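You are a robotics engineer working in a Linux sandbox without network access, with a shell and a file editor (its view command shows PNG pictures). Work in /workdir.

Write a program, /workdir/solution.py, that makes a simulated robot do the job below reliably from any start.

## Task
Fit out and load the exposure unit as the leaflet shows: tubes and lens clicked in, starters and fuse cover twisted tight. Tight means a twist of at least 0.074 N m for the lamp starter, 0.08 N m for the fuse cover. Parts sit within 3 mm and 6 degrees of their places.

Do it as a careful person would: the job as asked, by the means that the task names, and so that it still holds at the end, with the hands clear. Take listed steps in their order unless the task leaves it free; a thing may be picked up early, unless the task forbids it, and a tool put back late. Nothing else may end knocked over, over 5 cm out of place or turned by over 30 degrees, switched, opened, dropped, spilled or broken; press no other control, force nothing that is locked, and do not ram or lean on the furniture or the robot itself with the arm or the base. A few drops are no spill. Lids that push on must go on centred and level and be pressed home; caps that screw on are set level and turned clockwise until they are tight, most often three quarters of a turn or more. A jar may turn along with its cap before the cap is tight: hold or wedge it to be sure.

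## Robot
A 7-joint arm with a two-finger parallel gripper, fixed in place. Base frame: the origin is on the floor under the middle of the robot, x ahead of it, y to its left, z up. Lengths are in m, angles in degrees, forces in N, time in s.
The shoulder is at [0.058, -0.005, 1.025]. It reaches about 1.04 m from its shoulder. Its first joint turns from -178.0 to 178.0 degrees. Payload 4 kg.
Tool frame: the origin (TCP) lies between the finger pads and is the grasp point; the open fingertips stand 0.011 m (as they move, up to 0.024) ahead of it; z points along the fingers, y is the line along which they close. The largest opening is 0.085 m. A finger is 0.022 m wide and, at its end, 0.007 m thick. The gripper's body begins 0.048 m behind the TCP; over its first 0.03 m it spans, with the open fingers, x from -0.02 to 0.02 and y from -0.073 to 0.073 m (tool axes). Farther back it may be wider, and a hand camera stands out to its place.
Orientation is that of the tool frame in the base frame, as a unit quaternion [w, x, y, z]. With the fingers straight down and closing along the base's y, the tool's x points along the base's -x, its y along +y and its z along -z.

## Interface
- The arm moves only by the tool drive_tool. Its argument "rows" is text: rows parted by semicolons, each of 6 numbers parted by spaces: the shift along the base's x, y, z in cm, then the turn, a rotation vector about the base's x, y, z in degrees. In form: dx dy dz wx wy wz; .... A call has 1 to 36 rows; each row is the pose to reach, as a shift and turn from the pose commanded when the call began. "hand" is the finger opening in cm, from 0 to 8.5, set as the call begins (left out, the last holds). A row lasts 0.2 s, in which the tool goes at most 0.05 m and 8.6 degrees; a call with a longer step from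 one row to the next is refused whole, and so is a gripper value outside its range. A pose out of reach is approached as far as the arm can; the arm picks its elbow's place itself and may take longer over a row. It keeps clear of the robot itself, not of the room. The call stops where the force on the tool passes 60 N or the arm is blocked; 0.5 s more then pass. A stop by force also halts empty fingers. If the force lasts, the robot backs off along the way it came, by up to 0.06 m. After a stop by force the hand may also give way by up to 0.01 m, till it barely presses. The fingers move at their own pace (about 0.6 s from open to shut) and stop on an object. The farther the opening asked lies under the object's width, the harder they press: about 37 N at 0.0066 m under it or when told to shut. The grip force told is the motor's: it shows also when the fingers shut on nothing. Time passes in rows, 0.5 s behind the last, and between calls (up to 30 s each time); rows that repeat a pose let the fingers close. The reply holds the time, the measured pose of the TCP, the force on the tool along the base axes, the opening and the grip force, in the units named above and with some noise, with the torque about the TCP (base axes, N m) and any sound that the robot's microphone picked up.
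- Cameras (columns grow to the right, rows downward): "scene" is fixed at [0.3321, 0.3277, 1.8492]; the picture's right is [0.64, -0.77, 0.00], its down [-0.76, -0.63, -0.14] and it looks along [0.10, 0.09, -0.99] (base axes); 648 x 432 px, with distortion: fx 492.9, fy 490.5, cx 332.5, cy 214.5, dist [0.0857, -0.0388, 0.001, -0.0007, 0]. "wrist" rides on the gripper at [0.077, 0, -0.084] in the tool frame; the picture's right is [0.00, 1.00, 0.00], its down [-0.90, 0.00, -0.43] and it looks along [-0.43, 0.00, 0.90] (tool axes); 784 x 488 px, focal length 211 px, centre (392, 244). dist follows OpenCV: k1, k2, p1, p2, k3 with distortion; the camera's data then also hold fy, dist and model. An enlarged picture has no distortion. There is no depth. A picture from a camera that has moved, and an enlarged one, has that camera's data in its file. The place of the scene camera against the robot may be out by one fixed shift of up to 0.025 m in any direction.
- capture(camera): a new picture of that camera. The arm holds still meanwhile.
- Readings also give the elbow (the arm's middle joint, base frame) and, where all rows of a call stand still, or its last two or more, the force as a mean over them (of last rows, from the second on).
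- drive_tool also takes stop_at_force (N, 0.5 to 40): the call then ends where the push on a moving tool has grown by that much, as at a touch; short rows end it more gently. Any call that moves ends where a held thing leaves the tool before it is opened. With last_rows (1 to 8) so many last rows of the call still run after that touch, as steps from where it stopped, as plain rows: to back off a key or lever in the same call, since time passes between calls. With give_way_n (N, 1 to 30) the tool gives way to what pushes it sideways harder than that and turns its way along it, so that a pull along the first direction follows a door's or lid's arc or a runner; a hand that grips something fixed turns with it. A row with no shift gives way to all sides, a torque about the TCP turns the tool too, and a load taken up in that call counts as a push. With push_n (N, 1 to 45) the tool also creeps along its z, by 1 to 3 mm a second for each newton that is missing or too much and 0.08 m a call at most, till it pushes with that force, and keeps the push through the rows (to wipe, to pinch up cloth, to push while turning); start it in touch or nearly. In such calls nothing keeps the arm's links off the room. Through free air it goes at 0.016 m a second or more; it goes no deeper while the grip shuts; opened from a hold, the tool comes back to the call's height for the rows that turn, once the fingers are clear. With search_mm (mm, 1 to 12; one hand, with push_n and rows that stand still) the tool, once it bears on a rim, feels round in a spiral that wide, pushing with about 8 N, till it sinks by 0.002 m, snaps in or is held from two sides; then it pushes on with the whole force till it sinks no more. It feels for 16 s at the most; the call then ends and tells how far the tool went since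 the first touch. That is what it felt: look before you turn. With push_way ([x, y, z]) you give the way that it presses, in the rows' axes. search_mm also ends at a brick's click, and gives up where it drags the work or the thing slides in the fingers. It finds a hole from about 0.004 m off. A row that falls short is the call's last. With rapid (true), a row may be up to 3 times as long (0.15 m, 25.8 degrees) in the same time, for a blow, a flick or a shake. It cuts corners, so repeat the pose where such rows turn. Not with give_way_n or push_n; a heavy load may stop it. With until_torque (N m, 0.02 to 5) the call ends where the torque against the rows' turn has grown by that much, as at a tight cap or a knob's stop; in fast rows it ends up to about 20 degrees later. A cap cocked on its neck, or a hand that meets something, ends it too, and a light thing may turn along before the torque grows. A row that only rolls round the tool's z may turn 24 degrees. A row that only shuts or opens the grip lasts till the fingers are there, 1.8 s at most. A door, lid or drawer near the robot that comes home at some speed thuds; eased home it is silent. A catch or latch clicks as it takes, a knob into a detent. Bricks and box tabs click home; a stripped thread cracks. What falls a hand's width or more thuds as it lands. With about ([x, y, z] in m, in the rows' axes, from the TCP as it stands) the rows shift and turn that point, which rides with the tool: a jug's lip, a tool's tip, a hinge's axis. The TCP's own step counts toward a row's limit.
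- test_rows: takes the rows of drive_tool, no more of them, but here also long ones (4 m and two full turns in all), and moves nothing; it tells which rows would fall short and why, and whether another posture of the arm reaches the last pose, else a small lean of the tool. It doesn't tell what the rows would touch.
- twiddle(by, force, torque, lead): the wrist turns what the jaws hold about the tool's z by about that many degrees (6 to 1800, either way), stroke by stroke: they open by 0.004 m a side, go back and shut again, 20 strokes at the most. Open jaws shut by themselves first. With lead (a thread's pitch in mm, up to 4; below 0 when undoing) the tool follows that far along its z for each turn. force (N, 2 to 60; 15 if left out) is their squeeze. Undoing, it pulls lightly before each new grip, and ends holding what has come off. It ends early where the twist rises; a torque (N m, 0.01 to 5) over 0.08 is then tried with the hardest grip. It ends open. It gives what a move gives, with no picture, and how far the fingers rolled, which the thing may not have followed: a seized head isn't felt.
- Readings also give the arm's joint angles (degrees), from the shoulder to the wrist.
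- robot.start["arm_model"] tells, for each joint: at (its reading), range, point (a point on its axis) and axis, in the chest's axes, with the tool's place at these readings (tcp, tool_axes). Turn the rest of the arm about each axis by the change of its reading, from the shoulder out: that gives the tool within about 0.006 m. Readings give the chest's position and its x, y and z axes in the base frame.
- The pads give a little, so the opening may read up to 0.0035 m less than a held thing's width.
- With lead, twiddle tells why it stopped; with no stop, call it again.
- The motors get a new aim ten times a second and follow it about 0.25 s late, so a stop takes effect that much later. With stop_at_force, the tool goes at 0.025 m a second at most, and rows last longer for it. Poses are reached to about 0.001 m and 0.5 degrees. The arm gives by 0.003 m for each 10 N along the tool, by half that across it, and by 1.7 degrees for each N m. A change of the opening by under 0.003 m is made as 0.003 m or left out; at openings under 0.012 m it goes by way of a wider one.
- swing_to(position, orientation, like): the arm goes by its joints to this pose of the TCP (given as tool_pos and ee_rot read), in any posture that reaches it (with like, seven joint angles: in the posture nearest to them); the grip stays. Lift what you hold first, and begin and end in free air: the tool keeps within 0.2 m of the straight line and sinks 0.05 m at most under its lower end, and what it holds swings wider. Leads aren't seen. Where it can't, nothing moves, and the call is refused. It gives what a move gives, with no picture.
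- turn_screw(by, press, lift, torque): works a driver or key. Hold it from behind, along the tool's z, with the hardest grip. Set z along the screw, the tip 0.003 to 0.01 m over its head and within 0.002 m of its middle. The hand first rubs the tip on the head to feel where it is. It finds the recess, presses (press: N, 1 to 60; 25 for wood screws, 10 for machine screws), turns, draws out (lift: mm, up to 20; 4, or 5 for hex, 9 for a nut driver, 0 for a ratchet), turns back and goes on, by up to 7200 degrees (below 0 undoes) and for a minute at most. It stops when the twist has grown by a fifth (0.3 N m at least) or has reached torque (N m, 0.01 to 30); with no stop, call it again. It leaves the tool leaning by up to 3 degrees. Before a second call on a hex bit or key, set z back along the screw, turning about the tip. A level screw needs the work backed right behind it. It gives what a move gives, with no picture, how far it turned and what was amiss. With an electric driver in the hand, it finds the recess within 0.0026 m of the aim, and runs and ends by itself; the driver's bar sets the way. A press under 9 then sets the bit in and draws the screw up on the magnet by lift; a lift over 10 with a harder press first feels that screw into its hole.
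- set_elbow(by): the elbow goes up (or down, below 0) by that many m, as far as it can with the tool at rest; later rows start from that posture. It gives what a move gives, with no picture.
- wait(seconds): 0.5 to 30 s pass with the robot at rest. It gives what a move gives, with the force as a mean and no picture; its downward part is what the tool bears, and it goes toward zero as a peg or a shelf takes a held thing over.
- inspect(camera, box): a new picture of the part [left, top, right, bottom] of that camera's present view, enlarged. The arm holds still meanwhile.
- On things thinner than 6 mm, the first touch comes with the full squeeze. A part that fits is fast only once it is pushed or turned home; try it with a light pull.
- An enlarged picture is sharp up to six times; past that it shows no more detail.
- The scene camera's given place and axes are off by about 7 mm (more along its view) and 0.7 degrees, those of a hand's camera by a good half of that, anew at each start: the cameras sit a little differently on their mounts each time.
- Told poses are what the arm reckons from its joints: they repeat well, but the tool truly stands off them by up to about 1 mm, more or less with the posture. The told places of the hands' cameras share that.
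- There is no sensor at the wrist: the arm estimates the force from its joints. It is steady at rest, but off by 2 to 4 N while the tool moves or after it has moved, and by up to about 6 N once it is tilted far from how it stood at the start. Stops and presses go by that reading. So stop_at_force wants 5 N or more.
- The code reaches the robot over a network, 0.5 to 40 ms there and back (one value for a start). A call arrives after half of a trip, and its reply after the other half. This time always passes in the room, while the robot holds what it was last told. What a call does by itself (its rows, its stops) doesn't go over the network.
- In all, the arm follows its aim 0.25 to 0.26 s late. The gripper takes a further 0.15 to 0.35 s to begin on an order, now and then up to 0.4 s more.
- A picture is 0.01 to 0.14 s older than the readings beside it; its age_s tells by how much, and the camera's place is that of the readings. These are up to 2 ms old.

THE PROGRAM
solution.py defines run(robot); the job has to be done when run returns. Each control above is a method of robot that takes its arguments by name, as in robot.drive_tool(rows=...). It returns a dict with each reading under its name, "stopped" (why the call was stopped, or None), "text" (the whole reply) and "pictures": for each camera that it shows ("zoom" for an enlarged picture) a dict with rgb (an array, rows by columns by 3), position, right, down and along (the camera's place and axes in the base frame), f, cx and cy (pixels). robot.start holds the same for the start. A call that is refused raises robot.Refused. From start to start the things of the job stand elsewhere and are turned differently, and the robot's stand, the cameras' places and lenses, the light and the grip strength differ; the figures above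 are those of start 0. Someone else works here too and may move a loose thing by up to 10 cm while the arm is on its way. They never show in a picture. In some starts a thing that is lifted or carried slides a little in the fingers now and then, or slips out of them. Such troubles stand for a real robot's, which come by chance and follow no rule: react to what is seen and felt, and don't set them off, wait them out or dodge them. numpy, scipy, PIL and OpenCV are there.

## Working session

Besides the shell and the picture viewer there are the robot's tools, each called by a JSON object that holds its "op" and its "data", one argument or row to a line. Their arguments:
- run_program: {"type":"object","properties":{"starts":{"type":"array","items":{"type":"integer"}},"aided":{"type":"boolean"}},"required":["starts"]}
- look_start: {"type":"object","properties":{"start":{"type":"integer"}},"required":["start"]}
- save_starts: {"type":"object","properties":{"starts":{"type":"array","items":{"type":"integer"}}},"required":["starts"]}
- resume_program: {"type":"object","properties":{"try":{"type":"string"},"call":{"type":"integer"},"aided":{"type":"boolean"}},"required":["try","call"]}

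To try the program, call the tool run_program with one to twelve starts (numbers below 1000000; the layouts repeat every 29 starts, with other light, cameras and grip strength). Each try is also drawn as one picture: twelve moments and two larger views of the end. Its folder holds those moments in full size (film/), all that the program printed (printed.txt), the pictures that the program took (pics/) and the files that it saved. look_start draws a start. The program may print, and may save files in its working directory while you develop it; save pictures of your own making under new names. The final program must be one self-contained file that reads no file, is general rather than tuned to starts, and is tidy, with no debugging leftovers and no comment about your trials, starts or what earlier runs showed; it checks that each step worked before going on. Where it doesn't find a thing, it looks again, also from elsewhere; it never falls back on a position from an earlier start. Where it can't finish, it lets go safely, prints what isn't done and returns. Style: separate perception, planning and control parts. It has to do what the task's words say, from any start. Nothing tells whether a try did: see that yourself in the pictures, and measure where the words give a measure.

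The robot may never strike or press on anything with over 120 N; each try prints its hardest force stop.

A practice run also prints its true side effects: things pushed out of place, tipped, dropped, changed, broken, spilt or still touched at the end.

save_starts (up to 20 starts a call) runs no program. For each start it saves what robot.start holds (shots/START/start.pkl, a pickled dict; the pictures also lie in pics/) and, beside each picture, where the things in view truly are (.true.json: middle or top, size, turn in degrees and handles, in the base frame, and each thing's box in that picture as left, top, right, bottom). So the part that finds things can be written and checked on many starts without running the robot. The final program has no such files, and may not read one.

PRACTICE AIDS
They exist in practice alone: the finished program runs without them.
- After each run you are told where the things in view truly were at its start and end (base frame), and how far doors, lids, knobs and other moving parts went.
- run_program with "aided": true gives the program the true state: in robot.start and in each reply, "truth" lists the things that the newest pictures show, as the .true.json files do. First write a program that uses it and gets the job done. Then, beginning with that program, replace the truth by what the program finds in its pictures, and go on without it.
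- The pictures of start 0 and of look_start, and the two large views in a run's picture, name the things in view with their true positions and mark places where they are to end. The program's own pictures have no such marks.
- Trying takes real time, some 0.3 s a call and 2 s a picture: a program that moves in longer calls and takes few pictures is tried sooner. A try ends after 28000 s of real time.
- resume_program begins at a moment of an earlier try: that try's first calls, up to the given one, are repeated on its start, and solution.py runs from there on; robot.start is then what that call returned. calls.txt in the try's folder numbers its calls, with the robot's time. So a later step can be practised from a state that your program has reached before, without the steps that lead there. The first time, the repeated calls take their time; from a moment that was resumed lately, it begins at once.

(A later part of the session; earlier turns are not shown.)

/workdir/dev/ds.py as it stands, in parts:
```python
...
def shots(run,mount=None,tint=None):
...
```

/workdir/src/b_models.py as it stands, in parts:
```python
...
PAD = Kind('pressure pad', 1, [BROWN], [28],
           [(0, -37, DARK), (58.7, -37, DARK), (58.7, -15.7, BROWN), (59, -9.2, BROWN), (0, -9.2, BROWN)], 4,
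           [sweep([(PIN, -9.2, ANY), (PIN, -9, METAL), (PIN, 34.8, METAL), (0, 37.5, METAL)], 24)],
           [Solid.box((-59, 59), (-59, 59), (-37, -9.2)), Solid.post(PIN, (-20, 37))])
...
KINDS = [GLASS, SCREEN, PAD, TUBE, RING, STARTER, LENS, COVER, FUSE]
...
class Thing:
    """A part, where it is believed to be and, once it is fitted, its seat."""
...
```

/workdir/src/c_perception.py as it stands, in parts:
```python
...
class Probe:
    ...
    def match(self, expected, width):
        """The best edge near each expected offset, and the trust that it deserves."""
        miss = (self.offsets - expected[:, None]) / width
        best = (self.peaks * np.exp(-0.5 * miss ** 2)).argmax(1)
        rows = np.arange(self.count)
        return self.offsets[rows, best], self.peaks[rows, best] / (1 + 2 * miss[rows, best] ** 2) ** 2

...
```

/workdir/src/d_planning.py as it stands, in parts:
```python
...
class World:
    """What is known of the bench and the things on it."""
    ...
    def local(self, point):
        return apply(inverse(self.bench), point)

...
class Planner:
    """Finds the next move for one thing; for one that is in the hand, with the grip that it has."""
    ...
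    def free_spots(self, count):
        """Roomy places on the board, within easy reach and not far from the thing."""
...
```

{"op": "run_program", "data": {
  "starts": [308,309,310,311,312,313,314,315,319,330,332,336]
}}

```text
start 308: the program ran to its end; ended at 1160 s after 683 calls; force stops 0; side effects: none; picture: runs/036_start308/film.png
truly, at the start (base frame, m): ring weight middle [0.253, 0.451, 0.76], turned -159.0 degrees; ring weight middle [0.17, 0.534, 0.76], turned -107.0 degrees; cartridge fuse middle [0.25, 0.615, 0.771], turned 82.0 degrees; glass top middle [0.399, 0.561, 0.768], turned -45.0 degrees; coated screen middle [0.807, 0.163, 0.765], turned -142.0 degrees; pressure pad middle [0.797, -0.094, 0.789], turned -38.0 degrees; lamp tube middle [0.447, 0.298, 0.764], turned -45.0 degrees; lamp tube middle [0.567, 0.178, 0.764], turned -45.0 degrees; lamp tube middle [0.413, 0.265, 0.764], turned -45.0 degrees; lamp tube middle [0.534, 0.145, 0.764], turned -45.0 degrees; lamp starter middle [0.597, 0.055, 0.762], turned 130.0 degrees; lamp starter middle [0.73, 0.079, 0.762], turned 45.0 degrees; lamp starter middle [0.628, 0.084, 0.763], turned 19.0 degrees; lamp starter middle [0.682, 0.097, 0.763], turned 103.0 degrees; fuse cover middle [0.327, 0.32, 0.767], turned -35.0 degrees; pilot lens middle [0.335, 0.453, 0.762], turned 148.0 degrees
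truly, at the end (base frame, m): ring weight middle [0.57, 0.373, 0.842], turned 155.0 degrees; ring weight middle [0.57, 0.373, 0.858], turned -61.0 degrees; glass top middle [0.57, 0.373, 0.808], turned -45.0 degrees; coated screen middle [0.57, 0.373, 0.816], turned -135.0 degrees; pressure pad middle [0.57, 0.373, 0.843], turned 45.0 degrees; lamp starter middle [0.68, 0.298, 0.817], turned -108.0 degrees; lamp starter middle [0.715, 0.262, 0.817], turned 102.0 degrees; lamp starter middle [0.715, 0.333, 0.817], turned 163.0 degrees; lamp starter middle [0.751, 0.298, 0.817], turned -142.0 degrees; fuse cover middle [0.631, 0.241, 0.83], turned -75.0 degrees; pilot lens middle [0.647, 0.189, 0.81], turned -168.0 degrees; lamp case middle [0.606, 0.337, 0.788], turned -45.0 degrees; lamp board middle [0.574, 0.305, 0.753], turned -45.0 degrees; exposure leaflet middle [0.833, 0.474, 0.873], turned -51.0 degrees
fitted 16 calls 684 pics 200 cpu 71 | #332 the fingers did not close on the lamp starter

start 309: the program ran to its end; ended at 1212 s after 689 calls; force stops 0; side effects: none; picture: runs/036_start309/film.png
truly, at the start (base frame, m): ring weight middle [-0.016, 0.65, 0.756], turned 16.0 degrees; ring weight middle [0.074, 0.732, 0.758], turned -84.0 degrees; cartridge fuse middle [0.092, 0.525, 0.745], turned -38.0 degrees; glass top middle [0.257, 0.703, 0.768], turned -45.0 degrees; coated screen middle [0.687, 0.298, 0.765], turned -45.0 degrees; pressure pad middle [0.641, 0.081, 0.789], turned -94.0 degrees; lamp tube middle [0.305, 0.44, 0.764], turned -45.0 degrees; lamp tube middle [0.425, 0.319, 0.764], turned -45.0 degrees; lamp tube middle [0.272, 0.406, 0.764], turned -45.0 degrees; lamp tube middle [0.392, 0.286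, 0.764], turned -45.0 degrees; lamp starter middle [0.574, 0.176, 0.762], turned 39.0 degrees; lamp starter middle [0.559, 0.268, 0.762], turned 58.0 degrees; lamp starter middle [0.477, 0.15, 0.757], turned -95.0 degrees; lamp starter middle [0.496, 0.241, 0.763], turned -45.0 degrees; fuse cover middle [0.18, 0.484, 0.767], turned 140.0 degrees; pilot lens middle [0.221, 0.561, 0.762], turned -22.0 degrees
truly, at the end (base frame, m): ring weight middle [0.428, 0.516, 0.842], turned 165.0 degrees; ring weight middle [0.428, 0.515, 0.858], turned -98.0 degrees; glass top middle [0.428, 0.514, 0.808], turned -45.0 degrees; coated screen middle [0.428, 0.514, 0.816], turned 45.0 degrees; pressure pad middle [0.428, 0.516, 0.843], turned -135.0 degrees; lamp starter middle [0.538, 0.439, 0.817], turned -47.0 degrees; lamp starter middle [0.574, 0.475, 0.817], turned -5.0 degrees; lamp starter middle [0.574, 0.404, 0.817], turned -130.0 degrees; lamp starter middle [0.609, 0.439, 0.817], turned 136.0 degrees; fuse cover middle [0.489, 0.383, 0.83], turned 45.0 degrees; pilot lens middle [0.506, 0.33, 0.81], turned 117.0 degrees; lamp case middle [0.464, 0.478, 0.788], turned -45.0 degrees; lamp board middle [0.432, 0.446, 0.753], turned -45.0 degrees
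fitted 16 calls 684 pics 192 cpu 71 |

start 310: the program ran to its end; ended at 1068 s after 613 calls; force stops 0; side effects: none; picture: runs/036_start310/film.png
truly, at the start (base frame, m): ring weight middle [0.195, 0.527, 0.76], turned -45.0 degrees; ring weight middle [0.075, 0.596, 0.757], turned -19.0 degrees; cartridge fuse middle [0.225, 0.444, 0.771], turned -30.0 degrees; glass top middle [0.328, 0.632, 0.768], turned -45.0 degrees; coated screen middle [0.757, 0.227, 0.765], turned -45.0 degrees; pressure pad middle [0.712, -0.011, 0.789], turned 60.0 degrees; lamp tube middle [0.376, 0.369, 0.764], turned -45.0 degrees; lamp tube middle [0.496, 0.249, 0.764], turned -45.0 degrees; lamp tube middle [0.343, 0.336, 0.764], turned -45.0 degrees; lamp tube middle [0.463, 0.215, 0.764], turned -45.0 degrees; lamp starter middle [0.814, 0.11, 0.762], turned -11.0 degrees; lamp starter middle [0.53, 0.128, 0.763], turned 3.0 degrees; lamp starter middle [0.58, 0.159, 0.763], turned -18.0 degrees; lamp starter middle [0.604, 0.091, 0.763], turned 122.0 degrees; fuse cover middle [0.18, 0.593, 0.767], turned 65.0 degrees; pilot lens middle [0.143, 0.563, 0.762], turned -175.0 degrees
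truly, at the end (base frame, m): ring weight middle [0.498, 0.444, 0.842], turned -43.0 degrees; ring weight middle [0.498, 0.444, 0.858], turned -6.0 degrees; glass top middle [0.5, 0.444, 0.808], turned -45.0 degrees; coated screen middle [0.5, 0.444, 0.816], turned 45.0 degrees; pressure pad middle [0.499, 0.444, 0.843], turned 45.0 degrees; lamp starter middle [0.645, 0.334, 0.817], turned -89.0 degrees; lamp starter middle [0.645, 0.404, 0.817], turned -22.0 degrees; lamp starter middle [0.609, 0.369, 0.817], turned 27.0 degrees; lamp starter middle [0.68, 0.369, 0.817], turned -48.0 degrees; fuse cover middle [0.56, 0.312, 0.83], turned 105.0 degrees; pilot lens middle [0.577, 0.26, 0.81], turned 157.0 degrees; lamp case middle [0.535, 0.408, 0.788], turned -45.0 degrees; lamp board middle [0.503, 0.376, 0.753], turned -45.0 degrees; exposure leaflet middle [0.756, 0.587, 0.873], turned -50.0 degrees
fitted 16 calls 614 pics 177 cpu 63 |

start 311: the program ran to its end; ended at 1052 s after 614 calls; force stops 0; side effects: none; picture: runs/036_start311/film.png
truly, at the start (base frame, m): ring weight middle [0.526, 0.359, 0.76], turned -25.0 degrees; ring weight middle [0.556, 0.469, 0.757], turned 9.0 degrees; cartridge fuse middle [0.47, 0.207, 0.771], turned 55.0 degrees; glass top middle [0.679, 0.315, 0.768], turned -90.0 degrees; coated screen middle [0.696, -0.275, 0.765], turned -90.0 degrees; pressure pad middle [0.499, -0.38, 0.789], turned 0.0 degrees; lamp tube middle [0.527, 0.095, 0.764], turned -90.0 degrees; lamp tube middle [0.527, -0.075, 0.764], turned -90.0 degrees; lamp tube middle [0.48, 0.095, 0.764], turned -90.0 degrees; lamp tube middle [0.48, -0.075, 0.764], turned -90.0 degrees; lamp starter middle [0.631, -0.387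, 0.763], turned 10.0 degrees; lamp starter middle [0.546, -0.248, 0.769], turned -90.0 degrees; lamp starter middle [0.619, -0.169, 0.763], turned -4.0 degrees; lamp starter middle [0.478, -0.261, 0.763], turned 3.0 degrees; fuse cover middle [0.643, 0.448, 0.767], turned -20.0 degrees; pilot lens middle [0.676, 0.191, 0.762], turned 101.0 degrees
truly, at the end (base frame, m): ring weight middle [0.667, 0.06, 0.842], turned -100.0 degrees; ring weight middle [0.667, 0.061, 0.858], turned -77.0 degrees; glass top middle [0.667, 0.062, 0.808], turned -90.0 degrees; coated screen middle [0.667, 0.061, 0.816], turned 0.0 degrees; pressure pad middle [0.666, 0.06, 0.843], turned 0.0 degrees; lamp starter middle [0.691, -0.12, 0.817], turned 96.0 degrees; lamp starter middle [0.741, -0.12, 0.817], turned -34.0 degrees; lamp starter middle [0.741, -0.07, 0.817], turned -34.0 degrees; lamp starter middle [0.691, -0.07, 0.817], turned -83.0 degrees; fuse cover middle [0.616, -0.075, 0.83], turned -60.0 degrees; pilot lens middle [0.591, -0.124, 0.81], turned -107.0 degrees; lamp case middle [0.666, 0.01, 0.788], turned -90.0 degrees; lamp board middle [0.621, 0.01, 0.753], turned -90.0 degrees; exposure leaflet middle [0.92, -0.051, 0.873], turned -93.0 degrees
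fitted 16 calls 615 pics 180 cpu 61 |

start 312: the program ran to its end; ended at 1020 s after 591 calls; force stops 0; side effects: none; picture: runs/036_start312/film.png
truly, at the start (base frame, m): ring weight middle [0.444, 0.283, 0.76], turned 164.0 degrees; ring weight middle [0.571, 0.372, 0.756], turned -132.0 degrees; cartridge fuse middle [0.506, 0.227, 0.771], turned -137.0 degrees; glass top middle [0.629, 0.215, 0.768], turned -90.0 degrees; coated screen middle [0.646, -0.375, 0.765], turned -90.0 degrees; pressure pad middle [0.45, -0.515, 0.789], turned -142.0 degrees; lamp tube middle [0.477, -0.005, 0.764], turned -90.0 degrees; lamp tube middle [0.477, -0.175, 0.764], turned -90.0 degrees; lamp tube middle [0.43, -0.005, 0.764], turned -90.0 degrees; lamp tube middle [0.43, -0.175, 0.764], turned -90.0 degrees; lamp starter middle [0.636, -0.492, 0.763], turned 57.0 degrees; lamp starter middle [0.539, -0.286, 0.763], turned -15.0 degrees; lamp starter middle [0.434, -0.324, 0.763], turned 33.0 degrees; lamp starter middle [0.512, -0.359, 0.763], turned -82.0 degrees; fuse cover middle [0.415, 0.101, 0.767], turned -164.0 degrees; pilot lens middle [0.421, 0.17, 0.762], turned 51.0 degrees
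truly, at the end (base frame, m): ring weight middle [0.617, -0.039, 0.842], turned -170.0 degrees; ring weight middle [0.617, -0.039, 0.858], turned 110.0 degrees; glass top middle [0.616, -0.038, 0.808], turned -90.0 degrees; coated screen middle [0.616, -0.038, 0.816], turned 0.0 degrees; pressure pad middle [0.616, -0.039, 0.843], turned -179.0 degrees; lamp starter middle [0.641, -0.17, 0.817], turned 18.0 degrees; lamp starter middle [0.691, -0.17, 0.817], turned 41.0 degrees; fuse cover middle [0.566, -0.175, 0.83], turned -120.0 degrees; pilot lens middle [0.541, -0.224, 0.81], turned 57.0 degrees; lamp case middle [0.616, -0.09, 0.788], turned -90.0 degrees; lamp board middle [0.571, -0.09, 0.753], turned -90.0 degrees; exposure leaflet middle [0.9, -0.163, 0.873], turned -88.0 degrees
fitted 16 calls 586 pics 165 cpu 65 |

start 313: the program ran to its end; ended at 1126 s after 652 calls; force stops 0; side effects: none; picture: runs/036_start313/film.png
truly, at the start (base frame, m): ring weight middle [0.119, 0.447, 0.758], turned 48.0 degrees; ring weight middle [0.0, 0.559, 0.757], turned -70.0 degrees; cartridge fuse middle [0.128, 0.583, 0.771], turned 122.0 degrees; glass top middle [0.257, 0.632, 0.768], turned -45.0 degrees; coated screen middle [0.753, 0.255, 0.765], turned -136.0 degrees; pressure pad middle [0.566, 0.045, 0.789], turned 43.0 degrees; lamp tube middle [0.305, 0.369, 0.764], turned -45.0 degrees; lamp tube middle [0.425, 0.249, 0.764], turned -45.0 degrees; lamp tube middle [0.272, 0.336, 0.764], turned -45.0 degrees; lamp tube middle [0.392, 0.215, 0.764], turned -45.0 degrees; lamp starter middle [0.556, 0.168, 0.762], turned 65.0 degrees; lamp starter middle [0.716, 0.09, 0.762], turned -7.0 degrees; lamp starter middle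 [0.456, 0.125, 0.763], turned -20.0 degrees; lamp starter middle [0.731, -0.007, 0.751], turned -9.0 degrees; fuse cover middle [0.184, 0.393, 0.767], turned 102.0 degrees; pilot lens middle [0.077, 0.741, 0.75], turned 42.0 degrees
truly, at the end (base frame, m): ring weight middle [0.429, 0.444, 0.858], turned -87.0 degrees; ring weight middle [0.43, 0.443, 0.842], turned -86.0 degrees; glass top middle [0.428, 0.445, 0.808], turned -45.0 degrees; coated screen middle [0.43, 0.444, 0.816], turned 45.0 degrees; pressure pad middle [0.429, 0.444, 0.843], turned 45.0 degrees; lamp starter middle [0.538, 0.369, 0.817], turned 5.0 degrees; lamp starter middle [0.609, 0.369, 0.817], turned 44.0 degrees; lamp starter middle [0.574, 0.404, 0.817], turned -33.0 degrees; lamp starter middle [0.574, 0.333, 0.817], turned 115.0 degrees; fuse cover middle [0.489, 0.312, 0.83], turned 179.0 degrees; pilot lens middle [0.506, 0.26, 0.81], turned -122.0 degrees; lamp case middle [0.464, 0.408, 0.788], turned -45.0 degrees; lamp board middle [0.432, 0.376, 0.753], turned -45.0 degrees; exposure leaflet middle [0.585, 0.652, 0.873], turned -51.0 degrees
fitted 16 calls 653 pics 189 cpu 69 |

start 314: the program ran to its end; ended at 1510 s after 936 calls; force stops 0; side effects: none; picture: runs/036_start314/film.png
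truly, at the start (base frame, m): ring weight middle [0.123, 0.647, 0.757], turned 135.0 degrees; ring weight middle [0.117, 0.48, 0.76], turned -151.0 degrees; cartridge fuse middle [0.042, 0.54, 0.771], turned -91.0 degrees; glass top middle [0.293, 0.597, 0.768], turned -45.0 degrees; coated screen middle [0.722, 0.192, 0.765], turned -45.0 degrees; pressure pad middle [0.693, -0.065, 0.789], turned 37.0 degrees; lamp tube middle [0.341, 0.333, 0.764], turned -45.0 degrees; lamp tube middle [0.461, 0.213, 0.764], turned -45.0 degrees; lamp tube middle [0.307, 0.3, 0.764], turned -45.0 degrees; lamp tube middle [0.428, 0.18, 0.764], turned -45.0 degrees; lamp starter middle [0.593, 0.058, 0.763], turned 18.0 degrees; lamp starter middle [0.606, 0.119, 0.763], turned 73.0 degrees; lamp starter middle [0.641, 0.078, 0.763], turned 49.0 degrees; lamp starter middle [0.585, -0.001, 0.763], turned 46.0 degrees; fuse cover middle [0.197, 0.505, 0.767], turned -1.0 degrees; pilot lens middle [0.247, 0.451, 0.762], turned -157.0 degrees
truly, at the end (base frame, m): ring weight middle [0.276, 0.584, 0.76], turned -56.0 degrees; ring weight middle [0.659, 0.179, 0.76], turned 93.0 degrees; glass top middle [0.463, 0.409, 0.808], turned -45.0 degrees; coated screen middle [0.465, 0.411, 0.816], turned 45.0 degrees; pressure pad middle [0.465, 0.41, 0.843], turned 45.0 degrees; lamp starter middle [0.573, 0.333, 0.817], turned -58.0 degrees; lamp starter middle [0.644, 0.333, 0.817], turned 103.0 degrees; lamp starter middle [0.609, 0.298, 0.817], turned 6.0 degrees; lamp starter middle [0.609, 0.368, 0.817], turned 116.0 degrees; fuse cover middle [0.524, 0.276, 0.83], turned 30.0 degrees; pilot lens middle [0.541, 0.224, 0.81], turned 155.0 degrees; lamp case middle [0.499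, 0.372, 0.788], turned -45.0 degrees; lamp board middle [0.467, 0.34, 0.753], turned -45.0 degrees; exposure leaflet middle [0.636, 0.618, 0.873], turned -39.0 degrees
Stopped: there is no way to take the coated screen. Not fitted: coated screen, pressure pad, ring weight, ring weight
fitted 12 calls 937 pics 317 cpu 109 | #310 the lamp starter has moved; #728 there is no way to take the coated screen; #747 there is no way to take the coated screen; #766 there is no way to take the coated screen; #785 there is no way to take the coated screen; #804 there is no way to take the coated screen; #823 there is no way to take the coated screen; #842 there is no way to take the coated screen; #860 there is no way to take the coated screen; #879 there is no way to take the coated screen; #898 there is no way to take the coated screen; #917 there is no way to take the coated screen; #936 there is no way to take the coated

start 315: the program ran to its end; ended at 1265 s after 734 calls; force stops 0; side effects: none; picture: runs/036_start315/film.png
truly, at the start (base frame, m): ring weight middle [0.181, 0.453, 0.757], turned -72.0 degrees; ring weight middle [0.057, 0.613, 0.76], turned -42.0 degrees; cartridge fuse middle [0.221, 0.494, 0.771], turned -150.0 degrees; glass top middle [0.293, 0.668, 0.768], turned -45.0 degrees; coated screen middle [0.722, 0.262, 0.765], turned -45.0 degrees; pressure pad middle [0.716, 0.005, 0.787], turned -68.0 degrees; lamp tube middle [0.33, 0.413, 0.764], turned 135.0 degrees; lamp tube middle [0.461, 0.284, 0.764], turned -45.0 degrees; lamp tube middle [0.307, 0.371, 0.764], turned -45.0 degrees; lamp tube middle [0.428, 0.251, 0.764], turned -45.0 degrees; lamp starter middle [0.783, 0.137, 0.763], turned 144.0 degrees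; lamp starter middle [0.59, 0.1, 0.763], turned -96.0 degrees; lamp starter middle [0.554, 0.233, 0.763], turned 131.0 degrees; lamp starter middle [0.511, 0.148, 0.763], turned -143.0 degrees; fuse cover middle [0.17, 0.724, 0.767], turned 46.0 degrees; pilot lens middle [0.062, 0.708, 0.75], turned 168.0 degrees
truly, at the end (base frame, m): ring weight middle [0.464, 0.479, 0.858], turned 17.0 degrees; ring weight middle [0.464, 0.479, 0.842], turned 3.0 degrees; glass top middle [0.464, 0.478, 0.808], turned -46.0 degrees; coated screen middle [0.464, 0.479, 0.816], turned -45.0 degrees; pressure pad middle [0.465, 0.479, 0.843], turned 44.0 degrees; lamp starter middle [0.609, 0.368, 0.817], turned 145.0 degrees; lamp starter middle [0.644, 0.403, 0.817], turned 6.0 degrees; lamp starter middle [0.609, 0.439, 0.817], turned 30.0 degrees; lamp starter middle [0.574, 0.403, 0.817], turned 109.0 degrees; fuse cover middle [0.524, 0.347, 0.83], turned 0.0 degrees; pilot lens middle [0.541, 0.295, 0.81], turned -28.0 degrees; lamp case middle [0.5, 0.442, 0.788], turned -45.0 degrees; lamp board middle [0.468, 0.411, 0.753], turned -45.0 degrees; exposure leaflet middle [0.661, 0.641, 0.873], turned -40.0 degrees
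fitted 16 calls 735 pics 221 cpu 83 | #173 the fingers did not close on the lamp starter

start 319: the program ran to its end; ended at 1087 s after 633 calls; force stops 0; side effects: none; picture: runs/036_start319/film.png
truly, at the start (base frame, m): ring weight middle [0.252, 0.635, 0.76], turned 35.0 degrees; ring weight middle [0.154, 0.679, 0.76], turned -150.0 degrees; cartridge fuse middle [0.251, 0.527, 0.759], turned 53.0 degrees; glass top middle [0.363, 0.738, 0.768], turned -45.0 degrees; coated screen middle [0.793, 0.333, 0.765], turned -45.0 degrees; pressure pad middle [0.767, 0.093, 0.789], turned 159.0 degrees; lamp tube middle [0.411, 0.475, 0.764], turned -45.0 degrees; lamp tube middle [0.531, 0.355, 0.764], turned -45.0 degrees; lamp tube middle [0.378, 0.442, 0.764], turned -45.0 degrees; lamp tube middle [0.448, 0.287, 0.748], turned -49.0 degrees; lamp starter middle [0.615, 0.278, 0.762], turned 21.0 degrees; lamp starter middle [0.744, 0.236, 0.763], turned -11.0 degrees; lamp starter middle [0.69, 0.275, 0.763], turned 11.0 degrees; lamp starter middle [0.605, 0.144, 0.757], turned -136.0 degrees; fuse cover middle [0.224, 0.572, 0.767], turned 50.0 degrees; pilot lens middle [0.317, 0.603, 0.762], turned 173.0 degrees
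truly, at the end (base frame, m): ring weight middle [0.534, 0.55, 0.842], turned -26.0 degrees; ring weight middle [0.535, 0.55, 0.858], turned -104.0 degrees; glass top middle [0.535, 0.55, 0.808], turned -45.0 degrees; coated screen middle [0.534, 0.551, 0.816], turned 45.0 degrees; pressure pad middle [0.534, 0.55, 0.843], turned -135.0 degrees; lamp starter middle [0.644, 0.475, 0.817], turned -100.0 degrees; lamp starter middle [0.715, 0.474, 0.817], turned -171.0 degrees; lamp starter middle [0.68, 0.439, 0.817], turned 92.0 degrees; lamp starter middle [0.68, 0.51, 0.817], turned 115.0 degrees; fuse cover middle [0.595, 0.418, 0.83], turned 105.0 degrees; pilot lens middle [0.612, 0.366, 0.81], turned -155.0 degrees; lamp case middle [0.57, 0.514, 0.788], turned -45.0 degrees; lamp board middle [0.538, 0.482, 0.753], turned -45.0 degrees; exposure leaflet middle [0.739, 0.683, 0.873], turned -45.0 degrees
fitted 16 calls 634 pics 180 cpu 67 |

start 330: the program ran to its end; ended at 1200 s after 677 calls; force stops 0; side effects: none; picture: runs/036_start330/film.png
truly, at the start (base frame, m): ring weight middle [0.195, 0.457, 0.76], turned -45.0 degrees; ring weight middle [0.144, 0.538, 0.76], turned 70.0 degrees; cartridge fuse middle [0.223, 0.492, 0.771], turned 18.0 degrees; glass top middle [0.328, 0.561, 0.768], turned -45.0 degrees; coated screen middle [0.757, 0.156, 0.765], turned -45.0 degrees; pressure pad middle [0.697, -0.027, 0.789], turned -45.0 degrees; lamp tube middle [0.376, 0.298, 0.764], turned -45.0 degrees; lamp tube middle [0.496, 0.178, 0.764], turned -45.0 degrees; lamp tube middle [0.286, 0.274, 0.748], turned -45.0 degrees; lamp tube middle [0.417, 0.159, 0.76], turned 141.0 degrees; lamp starter middle [0.595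, 0.107, 0.769], turned -45.0 degrees; lamp starter middle [0.619, 0.012, 0.763], turned 44.0 degrees; lamp starter middle [0.648, 0.11, 0.763], turned 132.0 degrees; lamp starter middle [0.817, 0.026, 0.763], turned -100.0 degrees; fuse cover middle [0.209, 0.335, 0.753], turned -48.0 degrees; pilot lens middle [0.35, 0.274, 0.762], turned -164.0 degrees
truly, at the end (base frame, m): ring weight middle [0.499, 0.374, 0.858], turned -75.0 degrees; ring weight middle [0.499, 0.373, 0.842], turned -62.0 degrees; glass top middle [0.498, 0.374, 0.808], turned -45.0 degrees; coated screen middle [0.499, 0.374, 0.816], turned 135.0 degrees; pressure pad middle [0.499, 0.373, 0.843], turned -45.0 degrees; lamp starter middle [0.679, 0.297, 0.817], turned 20.0 degrees; lamp starter middle [0.644, 0.333, 0.817], turned -39.0 degrees; lamp starter middle [0.609, 0.297, 0.817], turned -6.0 degrees; lamp starter middle [0.644, 0.262, 0.817], turned -155.0 degrees; fuse cover middle [0.559, 0.241, 0.83], turned 98.0 degrees; pilot lens middle [0.576, 0.189, 0.81], turned 46.0 degrees; lamp case middle [0.534, 0.337, 0.788], turned -45.0 degrees; lamp board middle [0.503, 0.305, 0.753], turned -45.0 degrees; exposure leaflet middle [0.733, 0.52, 0.873], turned -51.0 degrees
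fitted 16 calls 678 pics 190 cpu 74 |

start 332: the program ran to its end; ended at 1200 s after 690 calls; force stops 0; side effects: none; picture: runs/036_start332/film.png
truly, at the start (base frame, m): ring weight middle [0.301, 0.447, 0.76], turned 19.0 degrees; ring weight middle [0.228, 0.583, 0.76], turned -170.0 degrees; cartridge fuse middle [0.376, 0.448, 0.771], turned -82.0 degrees; glass top middle [0.434, 0.597, 0.768], turned -45.0 degrees; coated screen middle [0.907, 0.183, 0.765], turned -138.0 degrees; pressure pad middle [0.769, -0.006, 0.789], turned 134.0 degrees; lamp tube middle [0.482, 0.333, 0.764], turned -45.0 degrees; lamp tube middle [0.602, 0.213, 0.764], turned -45.0 degrees; lamp tube middle [0.449, 0.3, 0.764], turned -45.0 degrees; lamp tube middle [0.569, 0.18, 0.764], turned -45.0 degrees; lamp starter middle [0.778, 0.231, 0.762], turned 52.0 degrees; lamp starter middle [0.617, 0.048, 0.751], turned 4.0 degrees; lamp starter middle [0.704, 0.178, 0.763], turned 68.0 degrees; lamp starter middle [0.769, 0.142, 0.763], turned 33.0 degrees; fuse cover middle [0.389, 0.379, 0.767], turned -152.0 degrees; pilot lens middle [0.197, 0.527, 0.762], turned 130.0 degrees
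truly, at the end (base frame, m): ring weight middle [0.607, 0.408, 0.842], turned -115.0 degrees; ring weight middle [0.607, 0.407, 0.858], turned 116.0 degrees; glass top middle [0.605, 0.409, 0.808], turned -45.0 degrees; coated screen middle [0.606, 0.408, 0.816], turned -46.0 degrees; pressure pad middle [0.606, 0.408, 0.843], turned 135.0 degrees; lamp starter middle [0.751, 0.297, 0.817], turned 177.0 degrees; lamp starter middle [0.715, 0.333, 0.817], turned 30.0 degrees; lamp starter middle [0.786, 0.332, 0.817], turned 159.0 degrees; lamp starter middle [0.751, 0.368, 0.817], turned 139.0 degrees; fuse cover middle [0.666, 0.276, 0.83], turned -60.0 degrees; pilot lens middle [0.683, 0.224, 0.81], turned -166.0 degrees; lamp case middle [0.641, 0.372, 0.788], turned -45.0 degrees; lamp board middle [0.609, 0.34, 0.753], turned -45.0 degrees
fitted 16 calls 691 pics 195 cpu 69 |

start 336: the program ran to its end; ended at 1140 s after 650 calls; force stops 0; side effects: none; picture: runs/036_start336/film.png
truly, at the start (base frame, m): ring weight middle [0.561, 0.335, 0.76], turned -90.0 degrees; ring weight middle [0.557, 0.434, 0.76], turned -105.0 degrees; cartridge fuse middle [0.683, 0.196, 0.771], turned -97.0 degrees; glass top middle [0.729, 0.315, 0.768], turned -90.0 degrees; coated screen middle [0.746, -0.275, 0.765], turned -90.0 degrees; pressure pad middle [0.553, -0.452, 0.788], turned -115.0 degrees; lamp tube middle [0.577, 0.095, 0.764], turned -90.0 degrees; lamp tube middle [0.577, -0.075, 0.764], turned -90.0 degrees; lamp tube middle [0.53, 0.095, 0.764], turned -90.0 degrees; lamp tube middle [0.53, -0.075, 0.764], turned -90.0 degrees; lamp starter middle [0.482, -0.167, 0.751], turned -180.0 degrees; lamp starter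 middle [0.61, -0.233, 0.762], turned -91.0 degrees; lamp starter middle [0.541, -0.195, 0.769], turned -90.0 degrees; lamp starter middle [0.559, -0.288, 0.763], turned -167.0 degrees; fuse cover middle [0.557, 0.219, 0.767], turned -109.0 degrees; pilot lens middle [0.561, 0.272, 0.762], turned -90.0 degrees
truly, at the end (base frame, m): ring weight middle [0.718, 0.062, 0.858], turned -135.0 degrees; ring weight middle [0.718, 0.062, 0.842], turned -151.0 degrees; glass top middle [0.717, 0.061, 0.808], turned -90.0 degrees; coated screen middle [0.717, 0.061, 0.816], turned -90.0 degrees; pressure pad middle [0.717, 0.062, 0.843], turned -90.0 degrees; lamp starter middle [0.741, -0.07, 0.817], turned 132.0 degrees; lamp starter middle [0.791, -0.12, 0.817], turned -10.0 degrees; lamp starter middle [0.791, -0.07, 0.817], turned -38.0 degrees; lamp starter middle [0.741, -0.12, 0.817], turned -110.0 degrees; fuse cover middle [0.666, -0.075, 0.83], turned -60.0 degrees; pilot lens middle [0.641, -0.124, 0.81], turned 116.0 degrees; lamp case middle [0.716, 0.01, 0.788], turned -90.0 degrees; lamp board middle [0.671, 0.01, 0.753], turned -90.0 degrees; exposure leaflet middle [0.974, -0.078, 0.873], turned -87.0 degrees
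fitted 16 calls 651 pics 188 cpu 65 |
```

```bash
cd /workdir; N=1 W=175 dev/L '036_start314' 510 750 | grep -vE "seat \[|stand-off|^#[0-9]+ +<" | head -110
```

```text
#516 * turned 590 295 295 [0.18] 0.04
#524 * turned 780 200 200 [0.44 0.43 0.57 0.32] 0.33
#527 * confirm <cover [136.5 -48.9 78.] ax [0. 0. 1.] s0.89 > 0.41
#531 * unit checked [0.23 0.21 -0.07] 0.77 1
#544 * all round [0.06 -0.39 0.03] [463.6 408. 750.5] yaw -45.38
#544 * SEAT glass top 11
#550 * examined <top [-254.3 11.1 16.2] ax 0.0/0.2 s0.81 > <top [-254. 11.4 16.2] ax 0.0/0.1 s0.92 > <top [-254. 11.4 16.2] ax 0.0/0.1 s0.92 > 0.94
#550 * move glass top cost 0.5 tilt 0->0 goal [-0. 0. 56.] seat grip [-0. -90. 24.] q7 62->89
#558 * in hand [-0.79 -1.52 11.19 5.75 -0.65 0.31] 0.73 <top [0.5 -2.4 90.5] ax 5.9/-0.4 s1.00 >
#560 * in hand [-0.15 -0.16 0.53 0.33 0.52 0.2] 0.76 <top [-0.5 -1.2 102.5] ax 0.9/0.1 s1.00 >
#562 * in hand [0.18 -0.01 0.14 0.08 0.01 -0.14] 0.78 <top [-0.4 -0.4 76.5] ax 0.5/0.2 s1.00 >
#565 * felt -5.11 [-0.7 -0.3 -5.11 0.1 0.16 0.08]
#568 * confirm <top [-0.2 -0.3 56.5] ax 0.1/0.1 s0.82 > 0.13
#572 * unit checked [-0.02 -0.18 0.06] 0.77 1
#572 * stack <top [-1. -0.4 56.5] ax 0.1/0.1 s0.94 > 0.38
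#572 * SEAT coated screen 12
#578 * examined <screen [336.3 31.4 13.] ax 0.0/0.0 s0.95 > <screen [335.9 31.7 13.] ax 0.0/0.1 s0.86 > <screen [335.9 31.7 13.] ax 0.0/0.1 s0.86 > 0.93
#578 * move coated screen cost 2.0 tilt 0->0 goal [-0. -0. 64.] seat grip [0. 71. 26.9] q7 23->89
#586 * in hand [0.19 -0.18 0.17 0.14 0.25 -0.06] 0.79 <screen [0.5 -0.6 117.2] ax 0.3/0.0 s1.00 >
#588 * in hand [-0.26 -0.1 -0.25 -0.19 -0.15 0.22] 0.82 <screen [0.4 -0. 91.9] ax 0.1/-0.2 s1.00 >
#591 * felt 0.07 [0.74 0.08 0.06 0.3 -0.18 -0.32]
#594 * confirm <screen [0.3 0.4 64.4] ax 0.1/0.0 s0.83 > 0.22
#598 * unit checked [0.17 0. -0.01] 0.80 1
#598 * stack <top [-0.4 -0.4 56.5] ax 0.1/0.2 s0.99 > 0.21
#598 * stack <screen [-0.1 0.7 64.4] ax 0.1/0.1 s0.92 > 0.35
#598 * SEAT pressure pad 13
#604 * examined <pad [497.9 -169.4 37.] ax 0.0/-7.4 s0.91 > <pad [497.4 -169.5 37.] ax 0.0/-7.4 s0.88 > <pad [497.4 -169.5 37.] ax 0.0/-7.4 s0.89 > 0.93
#604 * move pressure pad cost 0.0 tilt 0->0 goal [-0. 0. 91.] seat grip [0. 0. 28.5] q7 -46->-90
#612 * in hand [0.08 -0.12 0.07 0. -0. 0.39] 0.71 <pad [0. -0.3 153.2] ax 0.7/-0.1 s1.00 >
#614 * in hand [-0.12 -0.01 0.04 0. -0.02 0.11] 0.81 <pad [-0.5 0.2 128.7] ax 0.2/0.3 s1.00 >
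#617 * felt 0.80 [0.05 -0.05 0.8 0.11 -0.15 0.32]
#620 * confirm <pad [0.1 0.6 91.6] ax 0.1/0.2 s0.89 > 0.29
#624 * unit checked [0.48 0.36 -0.06] 0.79 1
#624 * stack <top [-0.8 0.2 56.5] ax 0.1/0.1 s0.93 > 0.31
#624 * stack <screen [-0.1 1.2 64.4] ax 0.1/0.1 s0.86 > 0.59
#624 * stack <pad [-0.1 0.5 91.6] ax 0.1/0.1 s0.90 > 0.23
#624 * SEAT ring weight 14
#630 * examined <weight [-295. -195.3 8.] ax [0. -0. 1.] s0.85 > <weight [-294.7 -196.3 8.6] ax [0. -0.01 1.] s0.93 > <weight [-294.7 -196.3 8.6] ax [0. -0. 1.] s0.92 > 0.96
#630 * move ring weight cost 0.7 tilt 0->0 goal [-0. 0. 90.] seat grip [0. 0. 16.7] q7 65->44
#639 * in hand [0.3 -0.52 0.22 0.03 -0.07 0.22] 0.93 <weight [-0.4 0.5 175.6] ax [-0. -0. 1.] s1.00 >
#641 * in hand [-0.12 0.13 -0.09 0.02 0.04 0.36] 0.93 <weight [-0.4 0.6 151.3] ax [-0. -0. 1.] s1.00 >
#645 * felt 0.58 [0.44 0.31 0.58 0.01 -0.3 0.]
#648 * confirm <weight [-0.2 0.7 90.5] ax [-0. 0. 1.] s0.96 > 0.21
#653 * unit checked [0.17 -0.04 0.01] 0.79 1
#653 * stack <top [-0.3 -0.3 56.6] ax 0.1/0.2 s0.99 > 0.16
#653 * stack <screen [-0.4 1.9 64.4] ax 0.1/-0.0 s0.88 > 0.93
#653 * stack <pad [0.3 1.3 91.6] ax 0.1/0.3 s0.88 > 0.64
#653 * stack <weight [0.3 1.5 90.5] ax [-0. 0. 1.] s0.93 > 0.43
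#653 * SEAT ring weight 15
#659 * examined <weight [-408.9 -74.6 4.9] ax [-0.35 -0.01 0.93] s0.83 > <weight [-409.3 -74.9 5.3] ax [-0.35 -0. 0.94] s0.93 > <weight [-409.3 -75. 5.3] ax [-0.35 -0. 0.94] s
#659 * move ring weight cost 0.9 tilt 14->7 goal [-0. 0. 106.] seat grip [2.2 0. 18.1] q7 11->-18
#667 * in hand [0.13 -0.75 0.1 0.02 0.09 0.68] 0.91 <weight [-0.7 0.1 175.2] ax [0. -0. 1.] s1.00 >
#669 * in hand [-0.26 0.14 -0.19 0.01 0.07 0.81] 0.91 <weight [-0.7 1.6 150.7] ax [0. 0. 1.] s1.00 >
#672 * felt 1.01 [-0.05 0.16 1.01 0.03 0.17 -0.]
#675 * confirm <weight [-0.8 1.1 106.4] ax [0. 0.01 1.] s0.96 > 0.38
#679 * unit checked [0.29 0.52 -0.06] 0.81 1
#679 * stack <top [-0.7 0.2 56.6] ax 0.1/0.1 s0.99 > 0.25
#679 * stack <screen [-0.4 2.4 64.4] ax 0.1/0.0 s0.87 > 1.18
#679 * stack <pad [-0.2 1.9 91.6] ax 0.1/0.2 s0.89 > 0.90
#679 * stack <weight [-0. 2.6 90.5] ax [-0. 0. 1.] s0.88 > 0.74
#679 * stack <weight [-0.5 1.9 106.4] ax [0. 0.01 1.] s0.86 > 0.56
#679 * SEAT coated screen 12
#685 * examined <weight [-0.5 1.9 106.4] ax [0. 0.01 1.] s0.93 > <weight [-0.5 1.1 107.5] ax [-0. -0. 1.] s0.76 > 0.93
#685 * move ring weight cost 0.6 tilt 0->0 goal [-257. -10. 8.] stage grip [0. 0. 16.7] q7 71->-70
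#693 * in hand [0.28 -0.68 0.21 0.13 -0.33 0.09] 0.98 <weight [-257.2 -8.9 46.8] ax [0. 0. 1.] s1.00 >
#695 * in hand [-0.11 0.22 -0.08 0.06 0.05 -0.44] 0.97 <weight [-256.3 -9.8 21.1] ax [-0.01 -0. 1.] s1.00 >
#706 * examined <weight [-0. 2.6 90.5] ax [-0. 0. 1.] s0.93 > <weight [0.2 1.5 91.2] ax [0. -0. 1.] s0.94 > 0.97
#706 * move ring weight cost 0.6 tilt 0->0 goal [300. -21. 8.] stage grip [0. 0. 16.7] q7 -46->-77
#714 * in hand [-0.04 -0.66 -0.03 0.05 -0.52 0.17] 0.99 <weight [300.7 -21. 46.9] ax [0. -0. 1.] s1.00 >
#716 * in hand [-0. 0.2 -0. 0.01 0.15 -0.18] 0.99 <weight [300.6 -21.7 21.5] ax [-0. 0. 1.] s1.00 >
#727 * examined <pad [-0.2 1.9 91.6] ax 0.1/0.2 s0.89 > <pad [-0.4 2.4 92.3] ax 1.0/0.2 s0.78 > <pad [-0.4 2.4 92.3] ax 0.9/0.2 s0.89 > 0.95
#727 * None
#727 * rolling None False
#727 * SETBACK there is no way to take the coated screen
#732 * unit checked [0.2 0.4 -0.06] 0.82 1
#740 * survey 
#746 * examined <pad [-0.5 2. 91.9] ax 0.7/0.3 s0.94 > <pad [-0.3 2.4 92.1] ax 0.9/0.2 s0.78 > <pad [-0.3 2.4 92.1] ax 0.9/0.2 s0.90 > 0.96
#746 * None
#746 * rolling None False
#746 * SETBACK there is no way to take the coated screen
```

```bash
cd /workdir; python - <<'E'
import re,glob,numpy as np
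for f in sorted(glob.glob('runs/03[0126]_start*/log.txt')):
    s=[];t=0;g=[]
    for l in open(f):
        m=re.match(r' +#\d+ t(\d+)',l)
        if m: t=int(m.group(1))
        if ' stack <screen' in l: s.append((t,*np.array(re.findall(r'\[([^\]]*)\]',l)[1].split(),float)[:2]))
        if ' stack <top' in l: g.append(np.array(re.findall(r'\[([^\]]*)\]',l)[1].split(),float)[:2])
    if len(s)>=4:
        g=g[-len(s):]
        print(f.split('/')[1],' '.join('%d(%4.1f %4.1f)'%(a[0]-s[0][0],a[1]-b[0],a[2]-b[1]) for a,b in list(zip(s,g))[:5]))
E
cd dev; export OMP_NUM_THREADS=1; cat > t94.py <<'E'
from ds import *
K={k.name:k for k in KINDS}
V=shots('036_start314'); e=[x for x in V.log if x['call']<=727][-1]
w=World(e['bench']); w.things=[Thing(K[n],T) for n,T,f,h in e['things']]
pad=next(t for t in w.things if t.kind is PAD); P=Planner(w,pad); print('grips',len(P.grips),'spots',[w.local(s).round() for s in P.free_spots(4)],PAD.shape.radius)
E
python t94.py
```

```text
030_start120 0( 0.8 -0.8) 45( 0.9 -0.9) 93( 0.5 -0.8) 135( 0.6 -0.8)
030_start123 0( 0.3  0.2) 45( 0.3 -0.1) 92( 0.4  0.0) 136( 0.4  0.1)
030_start124 0(-0.4  0.9) 45(-0.6  0.6) 93(-0.5  0.6) 136(-0.2  0.6) 190(-0.4  0.6)
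030_start125 0( 1.1 -0.2) 42( 1.1 -0.5) 91( 1.2 -0.4) 136( 1.4 -0.5)
030_start126 0(-0.5 -1.2) 43(-0.3 -1.4) 92(-0.2 -1.3) 136(-0.5 -1.1)
030_start127 0( 0.1  0.1) 45(-4.0 -0.1) 128( 2.6  0.3) 166(-0.2 -0.1) 216(-0.3 -0.3)
030_start130 0( 0.9  1.1) 44( 1.0  0.9) 93( 1.0  1.1) 135( 1.0  1.1)
030_start132 0(-0.3  0.6) 44(-0.3  0.4) 91(-0.3  0.8) 132(-0.2  0.9)
030_start134 0( 0.0 -0.2) 44( 0.4  0.0) 88( 0.4  0.0) 128( 0.2  0.0)
030_start145 0(-1.0  0.7) 44(-0.7  0.4) 89(-1.0  0.5) 132(-0.9  1.0)
030_start158 0(-0.8  0.9) 46( 0.1  1.0) 92( 0.1  0.8) 135( 0.0  1.1)
031_start136 0(-1.1 -0.3) 44(-0.8  0.2) 90(-0.9  0.3) 135(-0.8  0.5)
031_start138 0( 0.8  0.3) 43( 0.6  0.3) 91( 0.8  0.3) 135( 0.9  0.2)
031_start139 0(-2.0  0.6) 44(-1.6  0.3) 93(-1.6  0.4) 135(-1.7  0.5)
031_start140 0( 0.5  0.4) 45( 0.5  0.3) 92( 0.8  0.3) 137( 0.6  0.2)
031_start142 0( 0.4  0.8) 45( 0.0  0.5) 94( 0.0  0.9) 180(-0.1  1.0)
031_start143 0( 0.2  0.5) 46( 0.2  0.8) 94( 0.2  0.8) 139( 0.1  0.8)
031_start144 0(-1.0  0.4) 45(-1.0  0.4) 92(-0.6  0.6) 134(-0.8  0.7)
031_start164 0( 0.7  0.7) 43( 0.8  0.4) 93( 0.4  0.5) 138( 0.4  0.5)
032_start137 0( 0.2  1.2) 47( 0.3  0.9) 97( 0.3  0.9) 140( 0.3  1.2)
032_start141 0(-0.2  1.1) 48(-0.1  0.8) 98(-0.3  1.0) 143(-0.3  1.3)
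032_start200 0(-0.3  0.2) 47(-0.3  0.2) 98(-0.6  0.1) 145(-0.7  0.1)
032_start201 0(-0.3  0.7) 46(-0.2  0.5) 96(-0.3  0.6) 140(-0.1  0.6)
032_start202 0(-0.9  0.6) 47(-0.8  0.3) 97(-0.6  0.3) 141(-0.8  0.3)
032_start203 0( 0.0  1.5) 45( 0.0  1.2) 105( 0.0  1.2) 150(-0.1  1.4)
032_start204 0( 0.0 -0.3) 46( 0.3 -0.5) 94( 0.4 -0.4) 141( 0.2 -0.4)
032_start205 0(-1.4  0.0) 49(-1.4 -0.2) 97(-0.9  0.0) 146(-1.5  0.1)
032_start206 0(-0.6  0.2) 50(-0.5  0.3) 129(-0.5  0.1) 174(-0.6  1.0)
032_start207 0( 1.2 -0.6) 46( 1.7 -0.6) 96( 1.6 -0.5) 143( 1.7 -0.5)
036_start308 0( 0.0  0.6) 49(-0.3 -0.1) 97(-0.3  0.1) 142(-0.3  0.4)
036_start309 0(-0.1 -0.6) 46(-0.4 -0.2) 101(-0.3 -0.2) 147(-0.1 -0.4)
036_start310 0( 0.4  0.4) 45( 0.4 -0.1) 95( 0.5  0.0) 142( 0.5  0.1)
036_start311 0( 0.9  0.4) 45( 1.1  0.3) 93( 1.0  0.2) 138( 1.1  0.2)
036_start312 0( 0.7  0.4) 45( 0.3  0.2) 95( 0.2  0.2) 140( 0.5  0.3)
036_start313 0( 1.0  0.6) 45( 0.7  0.3) 95( 0.9  0.3) 140( 1.1  0.6)
036_start314 0( 0.3  1.1) 46( 0.7  1.0) 97(-0.1  2.2) 141( 0.3  2.2)
036_start315 0(-0.2  1.1) 47(-0.3  1.0) 109(-0.5  1.2) 153(-0.6  1.1)
036_start319 0(-1.3  0.8) 47(-0.6  0.5) 94(-0.6  0.7) 140(-0.9  0.6)
036_start330 0( 0.8  0.1) 46( 1.4  0.0) 96( 1.3  0.5) 142( 1.0  0.5)
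036_start332 0( 0.9  0.4) 46( 0.8  0.0) 95( 0.8 -0.2) 140( 0.7 -0.1)
036_start336 0( 0.1  0.6) 45( 0.2  0.3) 94( 0.2  0.7) 143(-0.2  0.7)
grips 144 spots [] 90.04052920768514
```

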